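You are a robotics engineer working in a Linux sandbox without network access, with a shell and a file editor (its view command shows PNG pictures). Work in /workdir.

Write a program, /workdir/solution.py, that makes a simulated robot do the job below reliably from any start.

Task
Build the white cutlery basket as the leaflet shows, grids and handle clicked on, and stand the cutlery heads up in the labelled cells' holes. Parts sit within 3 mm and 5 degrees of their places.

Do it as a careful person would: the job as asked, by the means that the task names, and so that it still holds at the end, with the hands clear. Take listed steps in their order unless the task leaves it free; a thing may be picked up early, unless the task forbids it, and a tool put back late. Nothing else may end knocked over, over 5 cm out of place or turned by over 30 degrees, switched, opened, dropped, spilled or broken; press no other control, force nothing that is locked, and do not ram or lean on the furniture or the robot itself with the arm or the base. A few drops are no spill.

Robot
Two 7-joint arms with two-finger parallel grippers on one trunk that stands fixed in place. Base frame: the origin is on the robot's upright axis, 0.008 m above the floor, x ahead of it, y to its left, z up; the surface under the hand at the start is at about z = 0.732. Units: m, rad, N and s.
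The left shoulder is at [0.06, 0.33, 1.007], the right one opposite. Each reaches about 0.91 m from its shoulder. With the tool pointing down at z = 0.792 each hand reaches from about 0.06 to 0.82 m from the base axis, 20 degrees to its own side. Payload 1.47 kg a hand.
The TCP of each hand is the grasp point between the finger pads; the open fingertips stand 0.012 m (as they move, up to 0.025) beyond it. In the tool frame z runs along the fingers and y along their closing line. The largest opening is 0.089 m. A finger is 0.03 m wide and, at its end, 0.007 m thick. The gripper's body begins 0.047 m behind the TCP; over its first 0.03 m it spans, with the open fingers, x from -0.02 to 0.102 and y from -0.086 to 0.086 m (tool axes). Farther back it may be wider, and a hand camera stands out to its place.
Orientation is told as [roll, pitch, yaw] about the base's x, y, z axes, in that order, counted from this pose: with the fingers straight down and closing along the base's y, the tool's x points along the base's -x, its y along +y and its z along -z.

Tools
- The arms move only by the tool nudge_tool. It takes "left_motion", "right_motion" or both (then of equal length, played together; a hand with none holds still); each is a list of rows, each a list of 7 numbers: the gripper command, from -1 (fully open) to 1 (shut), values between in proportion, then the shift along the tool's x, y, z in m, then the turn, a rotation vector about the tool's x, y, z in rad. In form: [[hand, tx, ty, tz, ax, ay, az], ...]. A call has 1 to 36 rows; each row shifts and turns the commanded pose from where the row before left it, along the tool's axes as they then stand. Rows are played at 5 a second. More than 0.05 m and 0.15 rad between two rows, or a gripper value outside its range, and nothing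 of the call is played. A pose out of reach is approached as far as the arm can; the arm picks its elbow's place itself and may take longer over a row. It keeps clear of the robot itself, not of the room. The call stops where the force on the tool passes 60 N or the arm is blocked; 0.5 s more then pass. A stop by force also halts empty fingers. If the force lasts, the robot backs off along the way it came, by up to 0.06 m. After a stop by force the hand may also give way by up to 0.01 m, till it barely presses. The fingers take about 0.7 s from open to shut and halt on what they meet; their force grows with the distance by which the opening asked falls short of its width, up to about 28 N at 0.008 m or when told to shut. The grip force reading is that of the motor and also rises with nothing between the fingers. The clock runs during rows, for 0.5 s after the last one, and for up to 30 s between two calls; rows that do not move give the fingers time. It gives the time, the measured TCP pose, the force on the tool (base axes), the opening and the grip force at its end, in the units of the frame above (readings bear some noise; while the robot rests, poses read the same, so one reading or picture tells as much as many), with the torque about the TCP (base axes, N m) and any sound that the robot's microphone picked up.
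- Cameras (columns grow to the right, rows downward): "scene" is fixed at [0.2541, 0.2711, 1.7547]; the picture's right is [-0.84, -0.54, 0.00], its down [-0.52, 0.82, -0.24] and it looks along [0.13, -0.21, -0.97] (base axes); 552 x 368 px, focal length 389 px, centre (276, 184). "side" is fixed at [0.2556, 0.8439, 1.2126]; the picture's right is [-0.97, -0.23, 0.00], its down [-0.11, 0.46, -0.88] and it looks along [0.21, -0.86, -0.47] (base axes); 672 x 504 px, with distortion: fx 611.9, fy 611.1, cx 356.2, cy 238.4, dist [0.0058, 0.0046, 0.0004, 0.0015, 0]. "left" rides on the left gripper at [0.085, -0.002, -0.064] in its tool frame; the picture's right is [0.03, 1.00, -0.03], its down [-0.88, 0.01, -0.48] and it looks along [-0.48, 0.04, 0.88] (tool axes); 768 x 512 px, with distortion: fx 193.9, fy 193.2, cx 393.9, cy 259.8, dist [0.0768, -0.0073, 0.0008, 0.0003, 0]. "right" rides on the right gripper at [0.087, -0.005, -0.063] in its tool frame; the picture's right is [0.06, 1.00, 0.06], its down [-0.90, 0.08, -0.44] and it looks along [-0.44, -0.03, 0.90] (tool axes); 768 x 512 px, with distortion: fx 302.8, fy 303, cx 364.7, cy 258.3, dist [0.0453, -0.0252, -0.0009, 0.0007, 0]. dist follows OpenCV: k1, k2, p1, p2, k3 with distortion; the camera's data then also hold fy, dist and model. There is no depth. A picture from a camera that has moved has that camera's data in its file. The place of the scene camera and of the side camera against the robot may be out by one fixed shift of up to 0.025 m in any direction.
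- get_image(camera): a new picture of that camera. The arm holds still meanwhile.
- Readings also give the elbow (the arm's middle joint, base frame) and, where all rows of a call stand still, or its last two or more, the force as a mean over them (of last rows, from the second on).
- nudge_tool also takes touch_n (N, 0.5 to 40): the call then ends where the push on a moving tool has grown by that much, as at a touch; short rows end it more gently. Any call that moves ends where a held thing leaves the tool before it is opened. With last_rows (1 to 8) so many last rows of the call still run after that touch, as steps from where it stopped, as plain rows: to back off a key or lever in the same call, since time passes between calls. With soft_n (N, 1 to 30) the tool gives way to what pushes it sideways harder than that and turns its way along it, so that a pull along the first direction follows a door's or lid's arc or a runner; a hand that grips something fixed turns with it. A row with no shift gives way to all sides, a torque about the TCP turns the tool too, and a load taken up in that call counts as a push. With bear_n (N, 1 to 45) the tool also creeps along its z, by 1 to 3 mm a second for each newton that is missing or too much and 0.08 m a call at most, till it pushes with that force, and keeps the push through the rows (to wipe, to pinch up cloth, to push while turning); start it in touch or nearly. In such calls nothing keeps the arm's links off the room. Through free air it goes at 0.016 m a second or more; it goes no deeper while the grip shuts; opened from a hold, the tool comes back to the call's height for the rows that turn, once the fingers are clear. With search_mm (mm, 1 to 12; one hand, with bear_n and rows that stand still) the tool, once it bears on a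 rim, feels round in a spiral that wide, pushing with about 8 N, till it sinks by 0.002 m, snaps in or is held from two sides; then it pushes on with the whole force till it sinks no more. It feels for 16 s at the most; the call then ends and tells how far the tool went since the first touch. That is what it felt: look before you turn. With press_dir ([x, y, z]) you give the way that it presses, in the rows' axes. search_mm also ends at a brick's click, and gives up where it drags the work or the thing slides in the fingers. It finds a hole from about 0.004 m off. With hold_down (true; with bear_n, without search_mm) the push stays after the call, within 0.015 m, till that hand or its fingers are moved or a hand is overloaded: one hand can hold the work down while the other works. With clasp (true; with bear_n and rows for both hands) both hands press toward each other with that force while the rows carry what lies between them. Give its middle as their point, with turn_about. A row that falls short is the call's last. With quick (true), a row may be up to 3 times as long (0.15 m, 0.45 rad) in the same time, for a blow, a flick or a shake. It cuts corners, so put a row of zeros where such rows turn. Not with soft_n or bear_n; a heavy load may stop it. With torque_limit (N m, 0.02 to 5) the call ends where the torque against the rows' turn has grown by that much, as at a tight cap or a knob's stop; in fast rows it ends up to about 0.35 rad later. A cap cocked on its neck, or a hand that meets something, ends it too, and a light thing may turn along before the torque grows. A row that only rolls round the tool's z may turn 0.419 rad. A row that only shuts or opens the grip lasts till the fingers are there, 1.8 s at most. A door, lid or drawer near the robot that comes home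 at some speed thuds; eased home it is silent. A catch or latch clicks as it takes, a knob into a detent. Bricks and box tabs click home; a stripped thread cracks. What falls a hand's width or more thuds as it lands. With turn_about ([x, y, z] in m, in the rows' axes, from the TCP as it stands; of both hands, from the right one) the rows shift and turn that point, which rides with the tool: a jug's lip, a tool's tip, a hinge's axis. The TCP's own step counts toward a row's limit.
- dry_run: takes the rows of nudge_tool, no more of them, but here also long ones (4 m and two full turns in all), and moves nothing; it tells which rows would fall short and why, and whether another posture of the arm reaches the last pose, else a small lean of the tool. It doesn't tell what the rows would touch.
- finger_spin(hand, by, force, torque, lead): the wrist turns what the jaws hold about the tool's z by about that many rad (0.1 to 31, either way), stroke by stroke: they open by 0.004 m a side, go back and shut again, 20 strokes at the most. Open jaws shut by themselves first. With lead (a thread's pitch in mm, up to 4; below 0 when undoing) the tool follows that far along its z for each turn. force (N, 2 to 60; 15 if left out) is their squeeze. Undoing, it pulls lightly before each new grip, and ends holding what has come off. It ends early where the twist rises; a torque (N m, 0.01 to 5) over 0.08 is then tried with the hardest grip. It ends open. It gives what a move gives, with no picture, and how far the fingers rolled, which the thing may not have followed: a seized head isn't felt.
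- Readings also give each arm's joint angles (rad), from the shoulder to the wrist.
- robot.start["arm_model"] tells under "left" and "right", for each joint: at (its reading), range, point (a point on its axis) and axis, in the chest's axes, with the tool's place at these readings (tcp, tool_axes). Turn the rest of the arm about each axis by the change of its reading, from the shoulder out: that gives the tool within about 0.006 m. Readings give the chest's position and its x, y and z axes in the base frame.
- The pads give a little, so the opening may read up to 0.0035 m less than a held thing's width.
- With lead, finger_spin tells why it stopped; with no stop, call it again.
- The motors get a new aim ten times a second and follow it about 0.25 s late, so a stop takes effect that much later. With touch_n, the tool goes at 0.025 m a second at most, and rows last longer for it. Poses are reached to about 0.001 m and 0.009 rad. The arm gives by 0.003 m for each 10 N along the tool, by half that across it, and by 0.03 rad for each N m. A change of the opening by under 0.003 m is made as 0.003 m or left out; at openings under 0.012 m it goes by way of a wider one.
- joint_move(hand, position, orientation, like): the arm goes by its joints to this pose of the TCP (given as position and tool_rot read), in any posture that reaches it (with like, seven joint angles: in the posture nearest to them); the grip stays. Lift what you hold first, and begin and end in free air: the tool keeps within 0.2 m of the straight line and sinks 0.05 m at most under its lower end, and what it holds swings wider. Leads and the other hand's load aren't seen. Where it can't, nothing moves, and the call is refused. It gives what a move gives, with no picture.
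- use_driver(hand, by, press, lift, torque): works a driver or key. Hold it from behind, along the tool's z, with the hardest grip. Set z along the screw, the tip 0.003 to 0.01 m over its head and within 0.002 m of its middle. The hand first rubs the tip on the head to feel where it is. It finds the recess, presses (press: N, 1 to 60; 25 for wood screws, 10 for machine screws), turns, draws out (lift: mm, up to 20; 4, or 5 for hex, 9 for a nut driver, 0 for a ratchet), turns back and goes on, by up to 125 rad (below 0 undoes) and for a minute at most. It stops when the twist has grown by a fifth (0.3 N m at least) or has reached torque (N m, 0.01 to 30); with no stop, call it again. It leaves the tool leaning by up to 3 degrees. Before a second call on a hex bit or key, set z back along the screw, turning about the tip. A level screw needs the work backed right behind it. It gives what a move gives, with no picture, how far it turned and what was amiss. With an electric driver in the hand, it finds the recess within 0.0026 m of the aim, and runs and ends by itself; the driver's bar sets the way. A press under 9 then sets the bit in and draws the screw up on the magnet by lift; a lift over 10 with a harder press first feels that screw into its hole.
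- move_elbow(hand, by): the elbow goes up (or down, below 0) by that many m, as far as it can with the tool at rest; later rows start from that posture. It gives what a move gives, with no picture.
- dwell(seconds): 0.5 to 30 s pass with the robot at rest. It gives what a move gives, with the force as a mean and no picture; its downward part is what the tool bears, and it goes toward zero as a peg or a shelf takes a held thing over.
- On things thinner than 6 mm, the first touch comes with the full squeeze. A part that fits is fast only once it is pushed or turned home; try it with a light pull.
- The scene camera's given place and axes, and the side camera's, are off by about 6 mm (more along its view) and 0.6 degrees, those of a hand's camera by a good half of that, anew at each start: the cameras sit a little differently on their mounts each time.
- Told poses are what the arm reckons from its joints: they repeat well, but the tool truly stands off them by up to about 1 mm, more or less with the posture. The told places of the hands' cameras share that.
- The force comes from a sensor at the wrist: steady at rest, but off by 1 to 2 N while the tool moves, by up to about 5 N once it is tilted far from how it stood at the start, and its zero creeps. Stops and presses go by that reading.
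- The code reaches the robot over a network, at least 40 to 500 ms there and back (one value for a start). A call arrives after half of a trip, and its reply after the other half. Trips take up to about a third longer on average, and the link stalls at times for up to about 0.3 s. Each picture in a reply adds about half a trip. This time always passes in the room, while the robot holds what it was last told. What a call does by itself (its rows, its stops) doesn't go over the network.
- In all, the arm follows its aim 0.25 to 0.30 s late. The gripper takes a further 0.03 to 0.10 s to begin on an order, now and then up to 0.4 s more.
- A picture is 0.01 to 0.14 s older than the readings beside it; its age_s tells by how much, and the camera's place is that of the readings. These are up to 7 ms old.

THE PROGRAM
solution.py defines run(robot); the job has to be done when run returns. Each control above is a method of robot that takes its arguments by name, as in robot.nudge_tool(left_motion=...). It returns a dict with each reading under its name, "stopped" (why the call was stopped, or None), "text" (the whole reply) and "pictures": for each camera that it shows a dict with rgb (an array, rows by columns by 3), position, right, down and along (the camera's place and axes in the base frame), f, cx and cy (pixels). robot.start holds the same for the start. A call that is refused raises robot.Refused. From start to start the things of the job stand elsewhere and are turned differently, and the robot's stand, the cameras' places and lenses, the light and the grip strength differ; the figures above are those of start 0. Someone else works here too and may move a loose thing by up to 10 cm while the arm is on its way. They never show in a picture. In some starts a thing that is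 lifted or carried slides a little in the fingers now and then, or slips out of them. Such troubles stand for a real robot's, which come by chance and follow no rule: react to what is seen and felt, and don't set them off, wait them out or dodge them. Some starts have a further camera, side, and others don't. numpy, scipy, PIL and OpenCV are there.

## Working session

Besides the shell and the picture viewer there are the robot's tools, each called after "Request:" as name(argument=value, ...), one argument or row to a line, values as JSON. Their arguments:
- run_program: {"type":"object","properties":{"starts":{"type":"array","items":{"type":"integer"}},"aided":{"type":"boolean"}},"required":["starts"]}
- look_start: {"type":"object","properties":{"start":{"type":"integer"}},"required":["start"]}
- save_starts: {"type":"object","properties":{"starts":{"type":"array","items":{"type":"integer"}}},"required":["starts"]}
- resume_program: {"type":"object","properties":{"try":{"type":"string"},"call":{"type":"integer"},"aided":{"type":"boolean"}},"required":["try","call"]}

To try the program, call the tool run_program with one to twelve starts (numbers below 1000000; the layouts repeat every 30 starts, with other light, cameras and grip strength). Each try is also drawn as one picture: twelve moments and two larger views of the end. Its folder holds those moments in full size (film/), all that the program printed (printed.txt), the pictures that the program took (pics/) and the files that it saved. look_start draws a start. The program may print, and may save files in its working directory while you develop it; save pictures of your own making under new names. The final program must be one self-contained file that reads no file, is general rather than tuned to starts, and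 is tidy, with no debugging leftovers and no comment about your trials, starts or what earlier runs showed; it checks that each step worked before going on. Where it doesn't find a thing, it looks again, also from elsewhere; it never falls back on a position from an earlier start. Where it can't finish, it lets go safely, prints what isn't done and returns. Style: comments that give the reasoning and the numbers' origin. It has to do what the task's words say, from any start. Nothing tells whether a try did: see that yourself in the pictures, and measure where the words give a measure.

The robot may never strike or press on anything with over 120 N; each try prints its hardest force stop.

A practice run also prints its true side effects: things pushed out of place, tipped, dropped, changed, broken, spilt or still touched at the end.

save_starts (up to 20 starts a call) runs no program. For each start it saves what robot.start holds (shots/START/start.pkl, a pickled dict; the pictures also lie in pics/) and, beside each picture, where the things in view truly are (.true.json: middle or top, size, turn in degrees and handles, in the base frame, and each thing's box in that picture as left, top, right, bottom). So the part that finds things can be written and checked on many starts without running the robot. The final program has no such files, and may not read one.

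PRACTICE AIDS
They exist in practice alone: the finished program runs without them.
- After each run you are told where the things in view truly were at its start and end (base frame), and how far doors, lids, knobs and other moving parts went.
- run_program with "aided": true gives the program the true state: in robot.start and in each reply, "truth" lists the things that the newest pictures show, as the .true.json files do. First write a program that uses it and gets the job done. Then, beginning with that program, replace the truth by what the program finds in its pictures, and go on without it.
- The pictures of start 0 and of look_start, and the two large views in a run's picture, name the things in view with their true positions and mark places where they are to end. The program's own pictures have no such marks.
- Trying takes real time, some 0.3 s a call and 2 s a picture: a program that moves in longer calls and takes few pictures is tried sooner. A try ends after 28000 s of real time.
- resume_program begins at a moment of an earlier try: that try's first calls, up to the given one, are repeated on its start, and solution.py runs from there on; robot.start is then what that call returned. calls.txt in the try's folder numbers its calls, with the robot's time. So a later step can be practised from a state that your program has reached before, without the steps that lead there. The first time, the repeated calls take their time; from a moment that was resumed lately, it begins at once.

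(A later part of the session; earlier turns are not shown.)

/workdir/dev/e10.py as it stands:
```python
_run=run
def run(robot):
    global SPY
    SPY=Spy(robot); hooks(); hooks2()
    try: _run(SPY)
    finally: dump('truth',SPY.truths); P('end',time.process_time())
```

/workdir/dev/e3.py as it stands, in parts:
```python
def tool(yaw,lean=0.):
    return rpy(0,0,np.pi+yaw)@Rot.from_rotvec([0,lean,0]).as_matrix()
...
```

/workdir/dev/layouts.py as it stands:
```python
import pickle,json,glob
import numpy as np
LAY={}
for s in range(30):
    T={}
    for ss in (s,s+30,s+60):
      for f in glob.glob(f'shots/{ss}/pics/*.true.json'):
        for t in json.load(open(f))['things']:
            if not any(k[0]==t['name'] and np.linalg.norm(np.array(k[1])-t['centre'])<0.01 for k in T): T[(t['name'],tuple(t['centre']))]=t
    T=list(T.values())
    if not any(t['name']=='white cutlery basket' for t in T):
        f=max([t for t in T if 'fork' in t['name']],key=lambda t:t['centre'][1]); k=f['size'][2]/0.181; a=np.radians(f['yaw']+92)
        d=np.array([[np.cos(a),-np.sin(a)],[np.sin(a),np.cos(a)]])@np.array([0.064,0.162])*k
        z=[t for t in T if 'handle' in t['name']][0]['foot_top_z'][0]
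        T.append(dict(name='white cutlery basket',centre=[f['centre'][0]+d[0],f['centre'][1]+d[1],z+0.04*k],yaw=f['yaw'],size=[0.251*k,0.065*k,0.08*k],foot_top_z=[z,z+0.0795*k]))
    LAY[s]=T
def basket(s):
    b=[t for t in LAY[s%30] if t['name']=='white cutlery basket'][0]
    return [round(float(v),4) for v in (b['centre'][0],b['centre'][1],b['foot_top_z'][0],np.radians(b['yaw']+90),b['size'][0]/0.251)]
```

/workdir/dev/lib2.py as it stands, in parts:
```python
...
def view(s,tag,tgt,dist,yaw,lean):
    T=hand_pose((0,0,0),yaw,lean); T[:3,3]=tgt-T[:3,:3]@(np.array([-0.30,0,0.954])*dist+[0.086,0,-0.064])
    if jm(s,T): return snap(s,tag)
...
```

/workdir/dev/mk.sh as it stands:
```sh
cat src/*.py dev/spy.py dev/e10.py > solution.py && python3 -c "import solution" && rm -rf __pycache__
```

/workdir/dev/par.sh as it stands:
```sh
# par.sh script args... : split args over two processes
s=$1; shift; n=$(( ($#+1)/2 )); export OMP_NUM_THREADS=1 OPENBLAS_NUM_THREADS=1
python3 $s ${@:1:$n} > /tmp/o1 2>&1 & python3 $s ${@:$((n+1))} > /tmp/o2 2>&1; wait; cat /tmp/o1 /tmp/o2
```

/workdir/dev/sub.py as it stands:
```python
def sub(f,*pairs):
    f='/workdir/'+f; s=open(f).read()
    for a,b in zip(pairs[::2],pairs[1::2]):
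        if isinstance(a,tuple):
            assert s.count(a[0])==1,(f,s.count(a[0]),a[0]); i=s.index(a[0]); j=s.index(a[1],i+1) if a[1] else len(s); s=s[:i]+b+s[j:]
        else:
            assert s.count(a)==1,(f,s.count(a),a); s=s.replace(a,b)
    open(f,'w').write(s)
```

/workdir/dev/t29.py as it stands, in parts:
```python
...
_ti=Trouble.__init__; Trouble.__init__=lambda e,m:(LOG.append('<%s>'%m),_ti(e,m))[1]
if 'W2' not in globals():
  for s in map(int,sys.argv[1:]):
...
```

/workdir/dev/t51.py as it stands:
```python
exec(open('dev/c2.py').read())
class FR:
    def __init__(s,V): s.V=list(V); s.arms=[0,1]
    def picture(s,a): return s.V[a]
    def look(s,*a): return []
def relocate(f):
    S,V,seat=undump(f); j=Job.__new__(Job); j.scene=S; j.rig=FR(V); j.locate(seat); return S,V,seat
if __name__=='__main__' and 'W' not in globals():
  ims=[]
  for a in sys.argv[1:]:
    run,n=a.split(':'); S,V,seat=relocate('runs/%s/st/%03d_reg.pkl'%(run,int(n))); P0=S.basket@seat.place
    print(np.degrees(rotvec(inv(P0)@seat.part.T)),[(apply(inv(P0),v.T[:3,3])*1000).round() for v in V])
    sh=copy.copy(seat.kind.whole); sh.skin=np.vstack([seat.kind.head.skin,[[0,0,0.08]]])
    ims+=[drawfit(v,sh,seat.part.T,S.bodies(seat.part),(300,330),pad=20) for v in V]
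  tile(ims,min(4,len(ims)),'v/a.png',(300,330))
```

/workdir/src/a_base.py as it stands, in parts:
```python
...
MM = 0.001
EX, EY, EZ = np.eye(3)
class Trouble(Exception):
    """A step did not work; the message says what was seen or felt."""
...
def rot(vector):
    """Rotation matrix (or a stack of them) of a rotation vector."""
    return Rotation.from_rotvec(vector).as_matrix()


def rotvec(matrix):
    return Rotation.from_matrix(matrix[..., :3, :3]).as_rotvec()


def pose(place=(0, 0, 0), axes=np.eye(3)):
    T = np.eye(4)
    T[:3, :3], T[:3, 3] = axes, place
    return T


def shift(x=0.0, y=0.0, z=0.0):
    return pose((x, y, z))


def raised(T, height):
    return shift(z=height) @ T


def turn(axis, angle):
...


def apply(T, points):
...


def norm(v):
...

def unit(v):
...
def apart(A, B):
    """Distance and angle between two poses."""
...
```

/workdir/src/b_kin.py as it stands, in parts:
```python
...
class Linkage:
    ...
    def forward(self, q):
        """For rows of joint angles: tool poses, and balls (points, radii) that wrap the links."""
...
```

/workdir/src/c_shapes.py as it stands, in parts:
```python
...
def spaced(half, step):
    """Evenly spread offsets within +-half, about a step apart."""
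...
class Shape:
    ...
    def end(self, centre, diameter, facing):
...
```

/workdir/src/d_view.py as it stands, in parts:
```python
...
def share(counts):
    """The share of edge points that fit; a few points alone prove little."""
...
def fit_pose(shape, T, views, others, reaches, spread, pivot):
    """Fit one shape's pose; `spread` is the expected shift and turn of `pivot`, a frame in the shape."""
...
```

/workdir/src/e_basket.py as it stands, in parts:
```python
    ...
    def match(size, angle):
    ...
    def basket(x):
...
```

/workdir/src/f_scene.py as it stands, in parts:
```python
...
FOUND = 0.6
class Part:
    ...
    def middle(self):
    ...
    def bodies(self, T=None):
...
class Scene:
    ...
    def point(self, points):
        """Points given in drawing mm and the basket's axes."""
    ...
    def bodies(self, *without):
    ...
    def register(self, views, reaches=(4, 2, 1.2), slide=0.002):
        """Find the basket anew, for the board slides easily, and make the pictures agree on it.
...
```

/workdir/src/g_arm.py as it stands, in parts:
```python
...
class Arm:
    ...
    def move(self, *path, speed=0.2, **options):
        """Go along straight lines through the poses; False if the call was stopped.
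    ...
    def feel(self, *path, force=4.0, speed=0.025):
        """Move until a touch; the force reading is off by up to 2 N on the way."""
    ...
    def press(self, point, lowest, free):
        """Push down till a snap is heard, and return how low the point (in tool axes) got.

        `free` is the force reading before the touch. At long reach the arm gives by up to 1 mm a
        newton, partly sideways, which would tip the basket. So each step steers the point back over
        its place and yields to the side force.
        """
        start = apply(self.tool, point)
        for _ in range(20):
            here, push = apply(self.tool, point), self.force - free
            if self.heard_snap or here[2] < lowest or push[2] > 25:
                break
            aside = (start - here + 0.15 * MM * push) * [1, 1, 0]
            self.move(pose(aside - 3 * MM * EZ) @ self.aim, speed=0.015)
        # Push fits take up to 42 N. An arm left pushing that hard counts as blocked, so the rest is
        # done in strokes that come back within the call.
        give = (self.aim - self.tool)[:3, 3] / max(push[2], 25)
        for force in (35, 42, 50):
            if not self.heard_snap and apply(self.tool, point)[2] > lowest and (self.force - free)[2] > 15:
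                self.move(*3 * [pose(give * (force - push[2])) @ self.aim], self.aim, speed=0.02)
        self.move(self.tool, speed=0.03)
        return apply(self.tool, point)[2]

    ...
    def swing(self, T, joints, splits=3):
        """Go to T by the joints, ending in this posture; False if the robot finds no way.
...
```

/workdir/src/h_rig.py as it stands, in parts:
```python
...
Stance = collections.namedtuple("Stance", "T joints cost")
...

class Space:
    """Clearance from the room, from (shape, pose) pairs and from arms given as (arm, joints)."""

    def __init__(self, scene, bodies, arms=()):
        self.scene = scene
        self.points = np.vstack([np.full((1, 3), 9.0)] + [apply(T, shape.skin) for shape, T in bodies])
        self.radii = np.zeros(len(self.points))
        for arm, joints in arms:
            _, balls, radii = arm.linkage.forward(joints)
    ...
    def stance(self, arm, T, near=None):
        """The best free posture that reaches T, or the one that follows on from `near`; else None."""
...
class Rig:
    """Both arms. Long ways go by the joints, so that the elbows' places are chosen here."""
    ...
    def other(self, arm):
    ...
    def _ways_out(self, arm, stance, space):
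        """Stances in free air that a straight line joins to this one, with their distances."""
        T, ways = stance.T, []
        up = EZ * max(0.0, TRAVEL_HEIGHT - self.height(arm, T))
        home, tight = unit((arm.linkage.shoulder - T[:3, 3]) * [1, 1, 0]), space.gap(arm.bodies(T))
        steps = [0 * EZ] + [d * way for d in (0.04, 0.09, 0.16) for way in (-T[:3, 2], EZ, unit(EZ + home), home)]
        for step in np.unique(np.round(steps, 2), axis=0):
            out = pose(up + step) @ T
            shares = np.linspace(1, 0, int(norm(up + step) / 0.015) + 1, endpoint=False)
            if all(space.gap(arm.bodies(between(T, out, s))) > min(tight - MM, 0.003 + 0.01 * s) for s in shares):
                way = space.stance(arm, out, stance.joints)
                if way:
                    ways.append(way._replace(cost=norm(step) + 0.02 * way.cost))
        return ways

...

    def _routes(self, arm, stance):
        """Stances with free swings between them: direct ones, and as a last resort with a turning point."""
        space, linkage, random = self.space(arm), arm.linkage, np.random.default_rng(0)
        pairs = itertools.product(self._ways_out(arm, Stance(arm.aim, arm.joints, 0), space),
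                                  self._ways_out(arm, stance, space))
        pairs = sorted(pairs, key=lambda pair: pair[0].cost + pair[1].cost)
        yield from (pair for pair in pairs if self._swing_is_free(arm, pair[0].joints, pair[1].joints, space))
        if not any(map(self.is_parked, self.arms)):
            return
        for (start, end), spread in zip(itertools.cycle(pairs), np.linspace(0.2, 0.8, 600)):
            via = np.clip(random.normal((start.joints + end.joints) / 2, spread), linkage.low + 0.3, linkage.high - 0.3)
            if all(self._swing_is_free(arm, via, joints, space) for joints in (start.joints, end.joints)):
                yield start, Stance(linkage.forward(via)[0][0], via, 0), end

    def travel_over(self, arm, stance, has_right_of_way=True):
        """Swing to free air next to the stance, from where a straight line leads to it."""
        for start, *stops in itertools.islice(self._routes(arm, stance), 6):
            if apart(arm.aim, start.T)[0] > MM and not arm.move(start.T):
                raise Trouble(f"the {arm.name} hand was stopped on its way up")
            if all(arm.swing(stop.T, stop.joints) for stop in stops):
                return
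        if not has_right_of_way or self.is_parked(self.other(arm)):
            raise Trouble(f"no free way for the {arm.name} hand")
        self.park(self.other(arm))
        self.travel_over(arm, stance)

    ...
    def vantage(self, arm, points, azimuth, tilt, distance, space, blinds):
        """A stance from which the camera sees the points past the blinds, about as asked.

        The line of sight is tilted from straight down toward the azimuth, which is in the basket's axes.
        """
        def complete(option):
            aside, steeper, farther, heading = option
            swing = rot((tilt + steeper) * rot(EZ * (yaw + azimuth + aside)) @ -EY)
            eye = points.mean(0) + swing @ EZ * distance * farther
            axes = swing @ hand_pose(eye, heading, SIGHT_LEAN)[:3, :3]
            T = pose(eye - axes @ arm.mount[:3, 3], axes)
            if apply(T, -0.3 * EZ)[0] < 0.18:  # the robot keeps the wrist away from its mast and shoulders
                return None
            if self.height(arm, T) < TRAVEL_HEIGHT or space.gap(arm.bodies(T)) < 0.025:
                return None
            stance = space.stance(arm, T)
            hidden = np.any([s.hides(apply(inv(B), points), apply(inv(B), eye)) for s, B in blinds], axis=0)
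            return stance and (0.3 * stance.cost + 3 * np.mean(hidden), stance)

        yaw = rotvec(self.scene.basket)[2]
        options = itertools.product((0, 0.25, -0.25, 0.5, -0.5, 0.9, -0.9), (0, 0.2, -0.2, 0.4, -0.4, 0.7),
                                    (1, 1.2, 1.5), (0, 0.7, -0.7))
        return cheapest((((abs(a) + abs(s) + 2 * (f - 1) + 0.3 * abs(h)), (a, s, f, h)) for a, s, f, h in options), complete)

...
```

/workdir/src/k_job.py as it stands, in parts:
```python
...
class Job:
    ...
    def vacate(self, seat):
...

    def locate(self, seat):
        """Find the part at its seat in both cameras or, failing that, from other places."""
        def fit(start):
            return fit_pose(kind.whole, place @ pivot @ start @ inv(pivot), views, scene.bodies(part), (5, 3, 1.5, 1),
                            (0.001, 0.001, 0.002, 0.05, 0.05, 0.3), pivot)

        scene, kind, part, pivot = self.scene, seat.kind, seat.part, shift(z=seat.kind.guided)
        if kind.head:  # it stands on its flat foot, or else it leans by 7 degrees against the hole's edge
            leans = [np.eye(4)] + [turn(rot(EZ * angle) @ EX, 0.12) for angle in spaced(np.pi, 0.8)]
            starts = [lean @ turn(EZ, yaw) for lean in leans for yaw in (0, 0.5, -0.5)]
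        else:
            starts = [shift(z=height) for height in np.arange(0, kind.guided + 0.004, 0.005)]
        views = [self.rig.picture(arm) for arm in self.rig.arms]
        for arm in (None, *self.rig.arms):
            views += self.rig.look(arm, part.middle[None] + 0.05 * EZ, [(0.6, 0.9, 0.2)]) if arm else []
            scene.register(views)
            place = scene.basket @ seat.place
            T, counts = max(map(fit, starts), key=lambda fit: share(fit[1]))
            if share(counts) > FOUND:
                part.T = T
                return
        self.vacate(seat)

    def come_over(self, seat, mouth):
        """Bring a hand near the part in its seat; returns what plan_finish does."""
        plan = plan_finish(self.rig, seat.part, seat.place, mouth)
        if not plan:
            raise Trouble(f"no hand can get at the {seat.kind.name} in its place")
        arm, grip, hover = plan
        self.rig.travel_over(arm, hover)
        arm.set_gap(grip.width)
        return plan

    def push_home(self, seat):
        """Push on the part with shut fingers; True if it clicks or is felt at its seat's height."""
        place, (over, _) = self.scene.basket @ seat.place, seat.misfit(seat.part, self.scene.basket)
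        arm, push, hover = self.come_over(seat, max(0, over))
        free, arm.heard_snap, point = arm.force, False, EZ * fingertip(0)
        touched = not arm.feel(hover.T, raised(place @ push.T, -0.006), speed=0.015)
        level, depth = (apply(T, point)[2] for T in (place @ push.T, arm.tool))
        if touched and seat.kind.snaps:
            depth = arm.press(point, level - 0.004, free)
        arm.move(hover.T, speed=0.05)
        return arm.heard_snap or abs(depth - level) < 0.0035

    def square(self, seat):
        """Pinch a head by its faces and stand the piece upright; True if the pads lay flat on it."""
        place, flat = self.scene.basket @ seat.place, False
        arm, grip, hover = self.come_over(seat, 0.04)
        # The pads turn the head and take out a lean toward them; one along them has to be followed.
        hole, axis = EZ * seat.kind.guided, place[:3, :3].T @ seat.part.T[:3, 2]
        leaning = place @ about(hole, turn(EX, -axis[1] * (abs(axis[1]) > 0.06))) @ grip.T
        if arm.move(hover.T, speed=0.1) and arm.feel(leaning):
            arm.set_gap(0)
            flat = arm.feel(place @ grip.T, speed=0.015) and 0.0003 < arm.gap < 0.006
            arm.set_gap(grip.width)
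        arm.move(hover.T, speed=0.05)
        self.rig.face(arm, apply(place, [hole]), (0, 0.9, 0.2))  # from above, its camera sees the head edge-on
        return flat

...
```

```bash
cd /workdir && cp -r src old/src6 && cat > /tmp/e.py <<'EOF'
from sub import sub
sub('src/h_rig.py',
("    def _routes(self","        yield from (pair"),
'''    def _over_basket(self, arm, start, end):
        """How far a swing carries the load over the basket or behind it."""
        if not arm.part:
            return 0.0
        tools = arm.linkage.forward(np.linspace(start.joints, end.joints, 20))[0]
        places = (inv(self.scene.basket) @ tools @ arm.held @ pose(arm.part.kind.middle))[:, :2, 3]
        return norm(np.diff(places, axis=0)) @ ((places[1:, 0] > -0.06) & (abs(places[1:, 1]) < 0.16))

    def _routes(self, arm, stance, refused):
        """Stances with free swings between them: direct ones, and as a last resort with a turning point.

        Loads go along the basket's front where they can: no finger could fetch a part out of a cell.
        """
        space, linkage, random = self.space(arm), arm.linkage, np.random.default_rng(0)
        ends = [end for end in self._ways_out(arm, stance, space) if all(apart(end.T, T)[0] > MM for T in refused)]
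        pairs = sorted(itertools.product(self._ways_out(arm, Stance(arm.aim, arm.joints, 0), space), ends),
                       key=lambda pair: pair[0].cost + pair[1].cost + 2 * self._over_basket(arm, *pair))
''',
('        for start, *stops in itertools.islice','        if not has_right_of_way'),
'''        refused = []
        while len(refused) < 4 and (route := next(self._routes(arm, stance, refused), None)):
            start, *stops = route
            if apart(arm.aim, start.T)[0] > MM and not arm.move(start.T):
                raise Trouble(f"the {arm.name} hand was stopped on its way up")
            if all(arm.swing(stop.T, stop.joints) for stop in stops):
                return
            refused.append(stops[-1].T)
''',
"if apply(T, -0.3 * EZ)[0] < 0.18:  # the robot keeps the wrist away from its mast and shoulders\n                return None\n            if self.height","if is_cramped(T) or self.height",
"cost=norm(step) + 0.02 * way.cost","cost=norm(step) + 0.02 * way.cost + is_cramped(out)",
"class Space:",'''def is_cramped(T):
    """Joint moves are refused that bring the wrist, 0.3 m behind the TCP, near the mast or a shoulder."""
    return apply(T, -0.3 * EZ)[0] < 0.21


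class Space:''')
sub('src/g_arm.py',"(35, 42, 50)","(35, 42, 50, 56)")
sub('src/k_job.py',"        touched = not arm.feel(hover.T, raised(place @ push.T, -0.006), speed=0.015)\n","        arm.feel(hover.T)\n        touched = not arm.feel(raised(place @ push.T, -0.006), speed=0.015)\n","0.0003 < arm.gap < 0.006","0.0003 < arm.gap < 0.008")
EOF
PYTHONPATH=dev python3 /tmp/e.py
cat > dev/t52.py <<'EOF'
# cutlery locate regression
W=1; exec(open('dev/t51.py').read())
import re
if os.environ.get('X'): exec(open(os.environ['X']).read())
R=[]
for run in sys.argv[1:]:
    for l in open('runs/%s/trace.txt'%run):
        m=re.match(r"(\d+) \S+ locate (fork|spoon|teaspoon).*'true', (\S+), (\S+)\)",l)
        if not m: continue
        f='runs/%s/st/%03d_reg.pkl'%(run,int(m[1]))
        try: S,V,seat=relocate(f)
        except Trouble: print(run,m[1],'LOST'); continue
        off=np.degrees(rotvec(inv(S.basket@seat.place)@seat.part.T)); tl=float(m[3]); ty=float(m[4]); t=norm(off[:2])
        R.append((t,tl,off[2],ty))
        if (t<4)!=(tl<4) or abs(t-tl)>3 or tl<2 and abs(off[2]-ty)>12: print(run,m[1],m[2],'%.1f/%.0f'%(t,tl),'%.0f/%.0f'%(off[2],ty))
R=np.array(R); u=R[:,1]<1
print(len(R),'upright',u.sum(),'lean err',np.percentile(R[u,0],[50,90,100]),'yaw err',np.percentile(abs(R[u,2]-R[u,3]),[50,90,100]))
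EOF
time bash dev/par.sh dev/t52.py 029_start{11,13,2,21,25,3,7} 032_start{10,17,19,4,5,8}
```

```text
029_start2 626 spoon 8.7/0 -30/0
029_start2 772 teaspoon 5.1/0 5/0
029_start7 322 fork 0.6/0 17/0
93 upright 79 lean err [0.65 1.9  8.68] yaw err [ 1.53  5.76 29.9 ]
032_start17 635 teaspoon 9.9/4 5/0
032_start17 669 teaspoon 5.8/0 -10/0
032_start17 684 teaspoon 6.7/0 -12/0
032_start5 534 fork 0.6/0 5/-8
032_start8 414 spoon 1.8/0 23/8
032_start8 519 teaspoon 3.0/0 0/0
75 upright 64 lean err [0.8  1.84 6.71] yaw err [ 1.24  4.13 15.24]
real	1m22.579s
user	2m29.236s
sys	0m0.403s
```

```bash
cd /workdir && python3 dev/t51.py 029_start2:626 029_start2:772 032_start17:669 032_start8:519
```

```text
[  8.53  -1.59 -29.9 ] [array([-81., -74., 337.]), array([  12., -341.,  430.])]
[ 3.93 -3.18  4.87] [array([-180., -106.,  344.]), array([  12., -257.,  429.])]
[ 0.57 -5.77 -9.76] [array([-83., -41., 251.]), array([  -5., -155.,  432.])]
[ 0.32 -2.99  0.35] [array([-88., 111., 338.]), array([-115.,   26.,  189.])]
```

View /workdir/v/a.png

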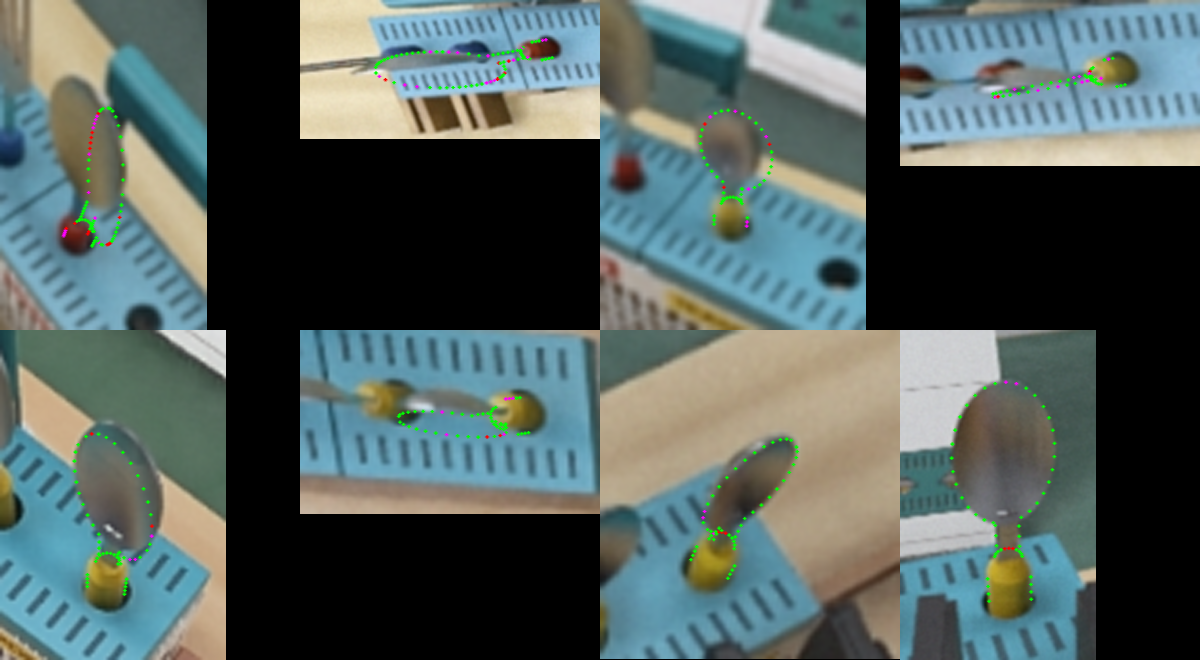

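```bash
cd /workdir && cat > /tmp/e.py <<'EOF'
from sub import sub
sub('src/k_job.py',
("    def locate(self, seat):","    def come_over"),
'''    def locate(self, seat):
        """Find the part at its seat in both cameras or, failing that, from other places."""
        def fit(start):
            return fit_pose(kind.whole, place @ pivot @ start @ inv(pivot), facing, scene.bodies(part), (5, 3, 1.5, 1),
                            (0.001, 0.001, 0.002, 0.05, 0.05, 0.3), pivot)

        scene, kind, part, pivot = self.scene, seat.kind, seat.part, shift(z=seat.kind.guided)
        if kind.head:  # it stands on its flat foot, or else it leans by 7 degrees against the hole's edge
            leans = [np.eye(4)] + [turn(rot(EZ * angle) @ EX, 0.12) for angle in spaced(np.pi, 0.8)]
            starts = [lean @ turn(EZ, yaw) for lean in leans for yaw in (0, 0.5, -0.5)]
        else:
            starts = [shift(z=height) for height in np.arange(0, kind.guided + 0.004, 0.005)]
        views = [self.rig.picture(arm) for arm in self.rig.arms]
        for arm in (None, *self.rig.arms):
            views += self.rig.look(arm, part.middle[None] + 0.05 * EZ, [(0.6, 0.9, 0.2)]) if arm else []
            scene.register(views)
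            place = scene.basket @ seat.place
            # Seen edge-on, a head can't be told from the grid's slits.
            facing = [view for view in views if not kind.head or abs(unit(apply(inv(place @ pivot), view.T[:3, 3]))[0]) > 0.2]
            T, counts = max(map(fit, starts), key=lambda fit: share(fit[1])) if facing else (None, [0, 0])
            if share(counts) > FOUND:
                part.T = T
                return
        self.vacate(seat)

''')
EOF
PYTHONPATH=dev python3 /tmp/e.py; time bash dev/par.sh dev/t52.py 029_start{11,13,2,21,25,3,7} 032_start{10,17,19,4,5,8}
```

```text
029_start11 501 teaspoon 9.6/0 15/0
029_start13 766 teaspoon 4.6/1 -21/-21
029_start2 772 teaspoon 6.4/0 -7/0
029_start3 546 teaspoon 3.6/0 6/0
029_start7 322 fork 0.6/0 17/0
029_start7 459 spoon 3.4/0 -2/1
93 upright 79 lean err [0.68 2.08 9.59] yaw err [ 1.53  5.76 16.55]
032_start4 573 teaspoon 3.0/0 -41/-45
032_start5 534 fork 0.6/0 5/-8
032_start8 414 spoon 1.8/0 23/8
032_start8 519 teaspoon 3.0/0 0/0
75 upright 64 lean err [0.96 1.81 3.05] yaw err [ 1.17  4.24 15.24]
real	1m21.202s
user	2m25.380s
sys	0m0.254s
```

```bash
cd /workdir && cat > dev/t53.py <<'EOF'
W=1; exec(open('dev/t51.py').read())
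import re
F=[]; _fp=fit_pose
def fit_pose(*a):
    r=_fp(*a); F.append((r,len(a[2]))); return r
R=[]
for run in sys.argv[1:]:
    for l in open('runs/%s/trace.txt'%run):
        m=re.match(r"(\d+) \S+ locate (fork|spoon|teaspoon).*'true', (\S+), (\S+)\)",l)
        if not m: continue
        f='runs/%s/st/%03d_reg.pkl'%(run,int(m[1])); F.clear()
        S,V,seat=relocate(f); P0=inv(S.basket@seat.place)
        L=np.array([(norm(np.degrees(rotvec(P0@T))[:2]),share(c)) for (T,c),n in F]); up=max(L[L[:,0]<3,1],default=0); le=max(L[L[:,0]>4,1],default=0); tl=float(m[3])
        if tl>=3 or up-le<0.02: print(run,m[1],m[2],'views',F[0][1],'true',tl,m[4],'up %.2f lean %.2f'%(up,le))
EOF
bash dev/par.sh dev/t53.py 029_start{11,13,2,21,25,3,7} 032_start{10,17,19,4,5,8}
```

```text
029_start11 452 spoon views 1 true 2.0 0 up 0.81 lean 0.80
029_start11 501 teaspoon views 1 true 0.0 0 up 0.69 lean 0.75
029_start13 724 teaspoon views 2 true 5.0 1 up 0.66 lean 0.87
029_start13 766 teaspoon views 1 true 1.0 -21 up 0.81 lean 0.87
029_start2 641 spoon views 1 true 8.0 0 up 0.29 lean 0.80
029_start2 772 teaspoon views 1 true 0.0 0 up 0.68 lean 0.70
029_start2 787 teaspoon views 1 true 4.0 0 up 0.57 lean 0.81
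029_start2 828 teaspoon views 2 true 9.0 -6 up 0.45 lean 0.69
029_start7 577 teaspoon views 2 true 0.0 16 up 0.73 lean 0.72
032_start17 635 teaspoon views 1 true 4.0 0 up 0.72 lean 0.83
032_start17 654 teaspoon views 1 true 6.0 0 up 0.52 lean 0.82
032_start19 526 teaspoon views 2 true 9.0 -44 up 0.49 lean 0.80
032_start4 525 teaspoon views 2 true 4.0 0 up 0.00 lean 0.68
032_start4 573 teaspoon views 1 true 0.0 -45 up 0.70 lean 0.70
```

```bash
cd /workdir && cat > /tmp/e.py <<'EOF'
from sub import sub
sub('src/k_job.py',
("        def fit(start):\n            return fit_pose(kind.whole","        scene, kind, part, pivot"),
'''        def fit(start):
            T, counts = fit_pose(kind.whole, place @ pivot @ start @ inv(pivot), facing, scene.bodies(part),
                                 (5, 3, 1.5, 1), (0.001, 0.001, 0.002, 0.05, 0.05, 0.3), pivot)
            # Of many leaning starts one fits well by chance, so a lean has to fit clearly better.
            return share(counts) - 0.7 * norm(T[:2, 2]), T

''',
("            T, counts = max(map(fit, starts)","                part.T = T"),
'''            quality, T = max(map(fit, starts if facing else ()), key=lambda fit: fit[0], default=(0, None))
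            if quality > FOUND:
''')
EOF
PYTHONPATH=dev python3 /tmp/e.py; grep -n "^FOUND" src/*.py; time bash dev/par.sh dev/t52.py 029_start{11,13,2,21,25,3,7} 032_start{10,17,19,4,5,8};  bash dev/par.sh dev/t29.py 15 1 17 6
```

```text
src/f_scene.py:8:FOUND = 0.6
029_start13 766 teaspoon 4.6/1 -21/-21
029_start2 828 LOST
029_start7 322 fork 0.6/0 17/0
92 upright 79 lean err [0.62 1.73 2.62] yaw err [ 1.53  5.45 16.55]
032_start4 573 teaspoon 3.0/0 -41/-45
032_start5 534 fork 0.6/0 5/-8
032_start8 414 spoon 1.8/0 23/8
032_start8 519 teaspoon 3.0/0 0/0
75 upright 64 lean err [0.87 1.79 3.05] yaw err [ 1.22  4.24 15.24]
15 0.55 dL0.0 dL0.0 gL0.0 gL0.0 gL0.0 hL0.0 fR0.0h37 fR0.0h37 sR0.0h45 sR0.0h37 tR0.0h45 tR0.0h37 [52] 29s
1 0.69 dL0.2 dL0.4 gL0.0 gL0.3 gL0.6 hL0.6 fR0.0h37 fR0.1h39 sR0.0h37 sR0.0h37 tR0.1h39 tR0.2h37 [52] 42s
17 0.45 dL0.0 dL0.0 gL0.0 gL0.0 gL0.6 hL0.0 fR0.0h43 fR0.0h43 sR0.2h39 <no free way for the left hand> sR0.1h39 tR0.2h43 tR0.2h39 [49] 45s
6 0.55 dL0.0 dL0.0 gL0.0 gL0.0 gL1.2 hL0.0 fR0.0h39 fR0.0h39 sR0.0h41 sR0.1h39 tR0.0h41 tR0.2h41 via via [56] 46s
real	1m23.827s
user	2m29.747s
sys	0m0.195s
```

```bash
cd /workdir && cat src/f_scene.py
```

```text
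# ----------------------------------------------------------------------------------------------
# The scene: where the basket and the parts are
# ----------------------------------------------------------------------------------------------

# The right pose of a part puts 0.7 or more of its edge points on edges, a wrong one under 0.5.
FOUND = 0.6


class Part:
    def __init__(self, kind, T):
        self.kind, self.T, self.seated = kind, T, False

    @property
    def middle(self):
        return apply(self.T, self.kind.middle)

    def bodies(self, T=None):
        return [(shape, self.T if T is None else T) for shape in (self.kind.shape, self.kind.head) if shape]


class Hull:
    """Cells of space, each with the share of the pictures that show a given colour there."""

    CELL = 0.003

    def __init__(self, scene, views, colours):
        self.scene, self.views, self.filled = scene, views, None
        self.frame, self.cells = scene.basket @ shift(-0.26, -0.55, -0.014), (142, 376, 45)
        self.points = in_batches(lambda index: apply(self.frame, index * self.CELL).astype(np.float32),
                                 lattice(*(np.arange(count, dtype=np.int16) for count in self.cells)))
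        tallies = {colour: np.zeros((2, len(self.points)), np.float16) for colour in colours}
        for view in views:
            self._vote(view, tallies)
        self.shares = {colour: (votes / np.maximum(voters, 2.5)) ** 2 for colour, (votes, voters) in tallies.items()}

    def _vote(self, view, tallies):
        def pixel_numbers(points):
            seen = apply(inv(view.T), points).astype(np.float32)
            uv = view.pixels(seen).round().astype(np.int32)
            numbers = np.where(view.holds(uv), uv[:, 1] * view.rgb.shape[1] + uv[:, 0], -1)
            return np.where(seen[:, 2] < deepest.flat[numbers], numbers, -1)

        depths, table = view.depths(self.scene.bodies()), Shape().box((-30, 0, -12), (390, 1150, 1))
        deepest = np.minimum(depths, 0.75 * self.CELL * view.focal[0])  # or its pixels are too coarse
        bare = (cv2.erode(depths, np.ones((5, 5))) == 1) & (view.depths([(table, self.scene.basket)]) < 1)
        pixels = in_batches(pixel_numbers, self.points)
        cells, pixels = np.flatnonzero(pixels >= 0), pixels[pixels >= 0]
        for colour, (votes, voters) in tallies.items():
            like = likeness(cv2.GaussianBlur(view.rgb, (0, 0), 0.7) * view.camera.gain, colour, view.camera)
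            like = cv2.morphologyEx(like, cv2.MORPH_CLOSE, np.ones((5, 5)))  # over slits and meshes
            # Grey is like shaded white and yellow like wood: only a bare top sets them off.
            counts = bare.ravel()[pixels] if colour in ("grey", "yellow") else True
            votes[cells] += like.ravel()[pixels] * counts
            voters[cells] += counts

    def fill(self, colour):
        """Take in a colour, except in and next to the things that are known already."""
        self.filled = self.shares[colour].astype(np.float32)
        cells = np.flatnonzero(self.filled > 0.2)
        for shape, T in self.scene.bodies():
            self.filled[cells[shape.distance(apply(inv(T), self.points[cells])) < self.CELL]] = 0.2

    def at(self, points):
        index = np.moveaxis(apply(inv(self.frame), points) / self.CELL + 0.5, -1, 0).astype(int)
        return self.filled[np.ravel_multi_index(index, self.cells, mode="clip")]

    def guesses(self, kind):
        """Poses in which the part lies within the colour and its surroundings do not, best first.

        Most trials stand as the part was laid out; the others lie on another face or are tilted
        anyhow, as a part that fell may be. Standing as laid out and resting on the top both count.
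        """
        def score(places, axes):
            core, halo, corners = (places[:, None] + (p - kind.middle) @ axes.transpose(0, 2, 1) for p in probes)
            return (self.at(core).mean(1) - 0.9 * self.at(halo).mean(1) + 0.1 * ramp(axes[:, 2] @ kind.laid[2], 0.95, 1)
                    + 0.2 * ramp(abs(self.scene.over_top(corners).min(1)), 0.015, 0))

        random, seeds = np.random.default_rng(0), self.points[self.filled > 0.35].astype(float)
        if len(seeds) < 20:
            return []
        boxes = kind.shape.boxes
        inside = np.vstack([c + (h + 0.4 * r - MM) * random.uniform(-1, 1, (60 // len(boxes), 3)) for c, h, r in boxes])
        outside = random.choice(kind.shape.skin, 4000) + random.normal(0, 0.008, (4000, 3))
        probes = (inside, outside[abs(kind.shape.distance(outside) - 0.008) < 0.002][:80],
                  np.vstack([c + (h + r) * lattice(*[(-1, 1)] * 3) for c, h, r in boxes]))
        axes = np.concatenate([np.tile(kind.laid, (20000, 1, 1)), Rotation.from_quat(random.normal(size=(8000, 4))).as_matrix(),
                               np.tile(Rotation.create_group("O").as_matrix(), (500, 1, 1))])
        places, axes = random.choice(seeds, len(axes)), rot(random.uniform(0, 2 * np.pi, (len(axes), 1)) * EZ) @ axes
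        # Only the best trial in each 15 mm square goes on, so that no single part crowds out the rest.
        scores = in_batches(score, places, axes)
        order = np.argsort(-scores)
        best = order[np.sort(np.unique(places[order, :2] // 0.015, axis=0, return_index=True)[1])[:120]]
        places, axes, scores = places[best], axes[best], scores[best]
        for size in np.geomspace(1, 0.15, 300):
            tried = (places + random.normal(0, 0.004 * size, places.shape),
                     rot(random.normal(0, size * np.array([0.06, 0.06, 0.15]), places.shape)) @ axes)
            tried += (score(*tried),)
            better = tried[2] > scores
            places[better], axes[better], scores[better] = (values[better] for values in tried)
        return [pose(places[i], axes[i]) @ pose(-kind.middle) for i in np.argsort(-scores) if scores[i] > 0.25]


class Scene:
    def __init__(self, basket, scale):
        self.basket, self.unit = basket, scale * MM
        self.shape, self.holders, self.kinds = basket_shape(scale), board_shape(scale), kit(scale)
        self.parts, self.lost, self.sure = [], [], True

    def lose(self, part):
        """Forget where a part is, but for a place to start looking."""
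        if part in self.parts:
            self.parts.remove(part)
            self.lost.append(part.middle * [1, 1, 0] + EZ * self.basket[2, 3])

    def point(self, points):
        """Points given in drawing mm and the basket's axes."""
        return apply(self.basket, np.array(points) * self.unit)

    def bodies(self, *without):
        return [(self.shape, self.basket), (self.holders, self.basket),
                *(body for part in self.parts if part not in without for body in part.bodies())]

    def over_top(self, points, border=0.002):
        """Heights over the board (taken wider by the border) or, beside it, over the table."""
        x, y, z = np.moveaxis(apply(inv(self.basket), points), -1, 0)
        depth, length, height = BOARD * self.unit
        return z + height * ((abs(x - BOARD_X * self.unit) > depth / 2 + border) | (abs(y) > length / 2 + border))

    def settled(self, kind, T):
        """Heights are what the cameras tell worst, and nothing lies deeper than the top."""
        return raised(T, max(0, -self.over_top(apply(T, kind.shape.skin), border=-0.005).min()))

    def move_basket(self, T):
        for part in self.parts:
            if part.seated:
                part.T = T @ inv(self.basket) @ part.T
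        self.basket = T

    def register(self, views, reaches=(4, 2, 1.2), slide=0.002):
        """Find the basket anew, for the board slides easily, and make the pictures agree on it.

        Returns the counts of fitting and of showing edge points. Clicked-on parts count as basket.
        """
        def moves(x):
            slid = self.basket @ pose(x[:3], rot(EZ * x[3])) @ inv(self.basket)
            return slid, [view.tool @ nudged(off) @ inv(view.tool) for view, off in zip(views, x[4:].reshape(-1, 6))]

        def placing(x):
            slid, offs = moves(x)
            return [inv(off @ view.T) @ slid @ T for view, off in zip(views, offs) for _, T, _ in anchors]

        fast = [part for part in self.parts if part.seated and part.kind.snaps]
        covers = [body for part in self.parts for body in part.bodies()]
        covers += [(part.kind.shape, part.T @ shift(d, d, -MM)) for part in fast for d in (-MM, MM)]  # flush with the rim
        anchors = [(self.shape, self.basket, covers)] + [(part.kind.shape, part.T, self.bodies(part)) for part in fast]
        x, counts = fit_edges([(view, shape, others) for view in views for shape, _, others in anchors],
                              placing, [slide, slide, 0.0003, 3 * slide] + len(views) * TOOL_ERROR, reaches)
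        if share(counts) > FOUND:
            slid, offs = moves(x)
            self.move_basket(slid @ self.basket)
            for view, off in zip(views, offs):
                view.told = off @ view.told
        return counts

    def learn_colours(self, views):
        """White is taken from the shaded inside of the basket's top band, which never glares."""
        band = self.point(lattice((-22.5, 22.5), range(-115, 116, 5), (74, 77)))
        board = self.point(lattice(range(-180, 100, 14), range(-360, 361, 14), [0]))
        table = self.point(lattice(range(-180, 100, 14), (-440, -410, 410, 440), [-BOARD[2]]))
        for camera in {view.camera for view in views}:
            own = [view for view in views if view.camera is camera]
            white = np.median(sample(own, band, self.bodies()), axis=0)
            camera.gain *= white.mean() / white
            camera.wood, camera.table = (np.median(sample(own, p, self.bodies()), axis=0) for p in (board, table))

    def read_labels(self, views):
        """Each kind of cutlery's cell (y in drawing mm): its label has the colour of its handle."""
        def shown(kind, y):
            label = self.point(lattice([-RIM[0] / 2], np.arange(y - 25, y + 25), range(69, 78, 2)))
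            return sum(likeness(view.colours(view.project(label)[None]), kind.shape.colour, view.camera)[0]
                       @ view.shows(label, self.bodies()) for view in views)

        cutlery = [kind for kind in self.kinds if kind.head]
        scores = {(kind, y): shown(kind, y) for kind in cutlery for y in (CELL_Y, 0, -CELL_Y)}
        return max((list(zip(cutlery, cells)) for cells in itertools.permutations((CELL_Y, 0, -CELL_Y))),
                   key=lambda pairs: sum(scores[pair] for pair in pairs))

    def fit_head(self, kind, T, views, others, rolls):
        """Roll a piece of cutlery about its round handle till its head's outline fits."""
        fits = [fit_pose(kind.head, T @ turn(EZ, roll), views, others, (3, 1.5, 1),
                         (0.002, 0.0005, 0.001, 0.002, 0.002, 0.3), shift(z=ROD * self.unit)) for roll in rolls]
        head, counts = max(fits, key=lambda fit: fit[1][:, 0].sum() * share(fit[1]))
        across = T[:3, :3].T @ head[:3, 0]
        return T @ turn(EZ, np.arctan2(across[1], across[0])), share(counts)

    def fit_part(self, kind, T, views, reaches, others):
        T, counts = fit_pose(kind.shape, T, views, others, reaches, [0.005] * 3 + [0.1] * 3, pose(kind.middle))
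        return T, share(counts)

    def sharpen(self, kind, T, views, others):
        """From a rough pose to an exact one and its share of fitting edges, by the six best pictures."""
        seen = [view.shows(apply(T, kind.shape.skin[::5]), others).mean() * view.focal[0]
                / norm(view.T[:3, 3] - apply(T, kind.middle)) for view in views]
        views = [views[i] for i in np.argsort(seen)[-6:]]
        T, quality = self.fit_part(kind, T, views, (8, 4, 2), others)
        if quality < 0.6 * FOUND:
            return T, quality
        # End over end, a grid or a round handle has almost the same outline, and edges a few mm
        # apart are easily taken for each other: so start afresh from there while that fits better.
        flip = about(kind.middle, turn(EY, np.pi))
        if kind.head:
            ways = [way @ turn(EZ, np.arctan2(way[2, 1], way[2, 0])) for way in (T, T @ flip)]
            return max((self.fit_head(kind, way, views, others, (0, 0.6, -0.6)) for way in ways),
                       key=lambda fit: fit[1])[0], quality
        for _ in range(3):
            up = np.round(T[2, :3])
            heights = kind.shape.skin @ up
            level = T @ about(kind.shape.skin[heights > heights.max() - MM].mean(0), turn(np.cross(up, T[2, :3]), 1))
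            ways = [T, T @ flip, level] + [level @ pose(0.0035 * way) for way in (EY, -EY, EZ, -EZ)]
            before = quality
            T, quality = max((self.fit_part(kind, way, views, (4, 2, 1.5), others) for way in ways),
                             key=lambda fit: fit[1] + 0.02 * fit[0][2, 2])
            if quality < before + 0.03:
                break
        return T, quality

    def is_taken(self, kind, T):
        """Whether a part in this pose would share its room with a thing already known, or with the top."""
        core = apply(T, 0.8 * kind.shape.skin + 0.2 * kind.middle)
        inside = [shape.distance(apply(inv(place), core)) < (2 * MM if shape.colour else 0) for shape, place in self.bodies()]
        return np.any([*inside, self.over_top(core) < -2 * MM], axis=0).mean() > 0.2

    def search(self, views, wanted):
        """Look for the wanted numbers of parts ({kind: count}) on and around the board."""
        hull = Hull(self, views, {kind.shape.colour for kind in wanted})
        for kind, count in wanted.items():
            while count and (found := self._search_kind(hull, kind, count)):
                count -= found  # one part may have hidden its neighbour, so look again without it

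    def _search_kind(self, hull, kind, count):
        hull.fill(kind.shape.colour)
        found, missed = 0, []
        for guess in hull.guesses(kind):
            if found == count or len(missed) > 25:
                break
            if self.is_taken(kind, guess) or any(kind.offset(guess, T) < 0.008 for T in missed):
                continue
            T, quality = self.sharpen(kind, guess, hull.views, self.bodies())
            if quality > FOUND and not self.is_taken(kind, T):
                self.parts.append(Part(kind, self.settled(kind, T)))
                found += 1
            else:
                missed.append(guess)
        return found
```

```bash
cd /workdir && cat > /tmp/e.py <<'EOF'
from sub import sub
sub('src/k_job.py',
("        def fit(start):\n            T, counts = fit_pose(kind.whole","        scene, kind, part, pivot"),
'',
("            quality, T = max(map(fit","                return\n        self.vacate"),
'''            fits = [fit_pose(kind.whole, place @ pivot @ start @ inv(pivot), facing, scene.bodies(part), (5, 3, 1.5, 1),
                             (0.001, 0.001, 0.002, 0.05, 0.05, 0.3), pivot) for start in starts if facing]
            if fits := [(T, share(counts)) for T, counts in fits if share(counts) > FOUND]:
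                # Of many leaning starts one fits well by chance, so a lean has to fit clearly better.
                part.T = max(fits, key=lambda fit: fit[1] - 0.7 * norm(fit[0][:2, 2]))[0]
''')
EOF
PYTHONPATH=dev python3 /tmp/e.py; cat > dev/t54.py <<'EOF'
W2=1; exec(open('dev/t29.py').read())
_r2=Rig._routes
def _routes(rig,arm,stance,ref):
    n=0
    for r in _r2(rig,arm,stance,ref):
        if len(r)>2: show(rig,arm,stance,'via')
        yield r
    show(rig,arm,stance,'none')
def show(rig,arm,stance,w):
    sp=rig.space(arm); o=rig.other(arm); B=inv(rig.scene.basket)
    print(w,arm.name,'from',apply(B,arm.tool[:3,3]),arm.tool[:3,2],arm.joints,len(rig._ways_out(arm,Stance(arm.aim,arm.joints,0),sp)),'\n    to',apply(B,stance.T[:3,3]),stance.T[:3,2],stance.joints,len(rig._ways_out(arm,stance,sp)),'other',apply(B,o.tool[:3,3]),[f.name for f in traceback.extract_stack()[-7:-3]])
Rig._routes=_routes
exec(open('dev/t29.py').read().split("if 'W2' not in globals():")[1].replace('\n  ','\n'))
EOF
bash dev/par.sh dev/t54.py 17 6
```

```text
none left from [-0.    0.02  0.23] [ 0.  0. -1.] [ 0.58  0.08  0.07  1.94 -0.01  1.11  2.24] 10 
    to [-0.08  0.11  0.17] [ 0.44 -0.79 -0.44] [-1.65  1.19  1.4   2.78 -2.4   0.05  1.26] 12 other [-0.07 -0.31  0.3 ] ['carry', '_fetch', 'post_watcher', 'travel']
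17 0.45 dL0.0 dL0.0 gL0.0 gL0.0 gL0.6 hL0.0 fR0.0h43 fR0.0h43 sR0.2h39 <no free way for the left hand> sR0.1h39 tR0.2h43 tR0.2h39 [49] 47s
none left from [0.   0.09 0.15] [ 0.  0. -1.] [ 0.95  0.32 -0.64  1.89  0.23  1.   -1.36] 7 
    to [-0.16  0.02  0.07] [ 0.  0. -1.] [ 0.65  0.09  0.01  2.39 -0.    0.66  0.3 ] 3 other [-0.12 -0.    0.18] ['<module>', 'fill', 'carry', '_fetch']
none left from [ 0.   -0.11  0.21] [ 0.  0. -1.] [ 0.64  0.56  0.03  1.28 -0.01  1.3   2.24] 9 
    to [-0.1  -0.21  0.15] [ 0.57  0.62 -0.54] [ 1.69  1.3  -1.18  0.97  0.12  1.55  1.58] 3 other [-0.05 -0.1   0.11] ['stand_upright', 'square', 'face', 'travel']
via left from [ 0.   -0.11  0.21] [ 0.  0. -1.] [ 0.64  0.56  0.03  1.28 -0.01  1.3   2.24] 9 
    to [-0.1  -0.21  0.15] [ 0.57  0.62 -0.54] [ 1.69  1.3  -1.18  0.97  0.12  1.55  1.58] 3 other [-0.16 -0.3   0.33] ['square', 'face', 'travel', 'travel_over']
via left from [-0.1  -0.21  0.15] [ 0.57  0.62 -0.54] [ 1.63  1.19 -0.96  0.97 -0.1   1.55  1.68] 3 
    to [-0.16  0.29  0.33] [ 0.3  -0.   -0.95] [-0.05 -0.76 -0.01  2.43  0.01  1.17 -0.06] 13 other [-0.16 -0.3   0.33] ['<module>', 'clear_hands', 'park', 'travel']
6 0.55 dL0.0 dL0.0 gL0.0 gL0.0 gL1.2 hL0.0 fR0.0h39 fR0.0h39 sR0.0h41 sR0.1h39 tR0.0h41 tR0.2h41 via via [56] 46s
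```

```bash
cd /workdir && cat > /tmp/e.py <<'EOF'
from sub import sub
sub('src/h_rig.py',"(1, 1.2, 1.5), (0, 0.7, -0.7))","(1, 1.2, 1.5), (0, 0.7, -0.7, 1.5, -1.5, 2.3, -2.3))")
EOF
PYTHONPATH=dev python3 /tmp/e.py; python3 - <<'EOF'
exec(open('/workdir/dev/layouts.py').read())
print([(s,round(float(basket(s)[0][0] if not hasattr(basket(s),'shape') else basket(s)[0,3]),2)) for s in range(30)])
EOF
bash dev/par.sh dev/t54.py 17 6
```

```text
none right from [-0.06  0.1   0.11] [1.   0.02 0.  ] [ 1.77  0.7  -0.46  2.1  -1.63  1.23 -0.36] 1 
    to [-0.07 -0.27  0.07] [ 0.  0. -1.] [ 1.29 -0.35 -1.16  2.7  -0.54  0.66 -2.56] 8 other [-0.03  0.03  0.18] ['<module>', 'fill', 'carry', '_fetch']
none right from [-0.05  0.02  0.12] [ 0.97  0.02 -0.24] [ 1.19  0.3   0.04  2.42 -1.81  1.21  2.72] 3 
    to [-0.07 -0.31  0.07] [-0.12 -0.   -0.99] [ 1.81  0.51 -1.69  2.57  0.67  0.9   2.7 ] 1 other [-0.02 -0.07  0.17] ['<module>', 'fill', 'carry', '_fetch']
none right from [-0.05 -0.07  0.11] [0.98 0.22 0.  ] [ 0.98  0.32  0.13  2.78 -2.26  1.58 -0.06] 0 
    to [-0.06 -0.24  0.07] [-0.24 -0.   -0.97] [-1.08  0.26  1.34  2.43 -0.24  0.9  -2.7 ] 9 other [-0.06 -0.04  0.19] ['<module>', 'fill', 'carry', '_fetch']
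17 0.45 dL0.0 dL0.0 gL0.0 gL0.0 gL0.6 hL0.0 fR0.0h43 fR0.0h43 sR0.2h39 sR0.1h39 tR0.2h43 tR0.2h39 [55] 44s
none left from [0.   0.09 0.15] [ 0.  0. -1.] [ 0.95  0.32 -0.64  1.89  0.23  1.   -1.36] 7 
    to [-0.16  0.02  0.07] [ 0.  0. -1.] [ 0.65  0.09  0.01  2.39 -0.    0.66  0.3 ] 3 other [-0.12 -0.    0.18] ['<module>', 'fill', 'carry', '_fetch']
none left from [-0.07  0.18  0.21] [ 0.48 -0.3  -0.83] [ 0.21 -0.42  0.01  2.67  0.56  0.37 -1.84] 12 
    to [0.01 0.18 0.17] [ 0.17 -0.8  -0.57] [-1.42  0.83  1.45  2.23  0.22  0.64 -2.7 ] 13 other [-0.08 -0.28  0.18] ['carry', '_fetch', 'post_watcher', 'travel']
none right from [-0.06  0.02  0.11] [1. 0. 0.] [ 1.02  0.6   0.08  2.12 -2.03  1.41 -0.4 ] 0 
    to [-0.07 -0.32  0.07] [-0.12  0.   -0.99] [ 0.16  0.17 -0.02  2.25  0.03  0.84  0.12] 10 other [-0.09  0.07  0.21] ['<module>', 'fill', 'carry', '_fetch']
none right from [-0.05 -0.02  0.12] [ 0.99  0.   -0.12] [ 1.    0.44  0.02  2.26 -2.03  1.24  2.74] 2 
    to [-0.08 -0.24  0.07] [ 0.  0. -1.] [-0.11  0.14  0.43  2.33 -0.09  0.69 -2.76] 1 other [-0.03 -0.12  0.16] ['<module>', 'fill', 'carry', '_fetch']
none right from [-0.06 -0.07  0.11] [1. 0. 0.] [ 1.    0.46 -0.01  2.37 -2.12  1.4  -0.26] 0 
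    to [-0.07 -0.35  0.07] [ 0.   -0.2  -0.98] [ 0.06  0.1   0.1   2.37 -0.31  0.73 -2.74] 13 other [-0.09 -0.01  0.21] ['<module>', 'fill', 'carry', '_fetch']
6 0.55 dL0.0 dL0.0 gL0.0 gL0.0 gL1.2 hL0.0 fR0.0h39 <no free way for the left hand> fR0.0h39 sR0.0h41 sR0.1h39 tR0.0h41 tR0.2h41 [57] 42sTraceback (most recent call last):
  File "<stdin>", line 2, in <module>
TypeError: 'float' object is not subscriptable
```

```bash
cd /workdir && cat > /tmp/e.py <<'EOF'
from sub import sub
sub('src/h_rig.py',", 1.5, -1.5, 2.3, -2.3))",", 1.5, -1.5))")
EOF
PYTHONPATH=dev python3 /tmp/e.py; bash dev/mk.sh
```

```text
(no output)
```

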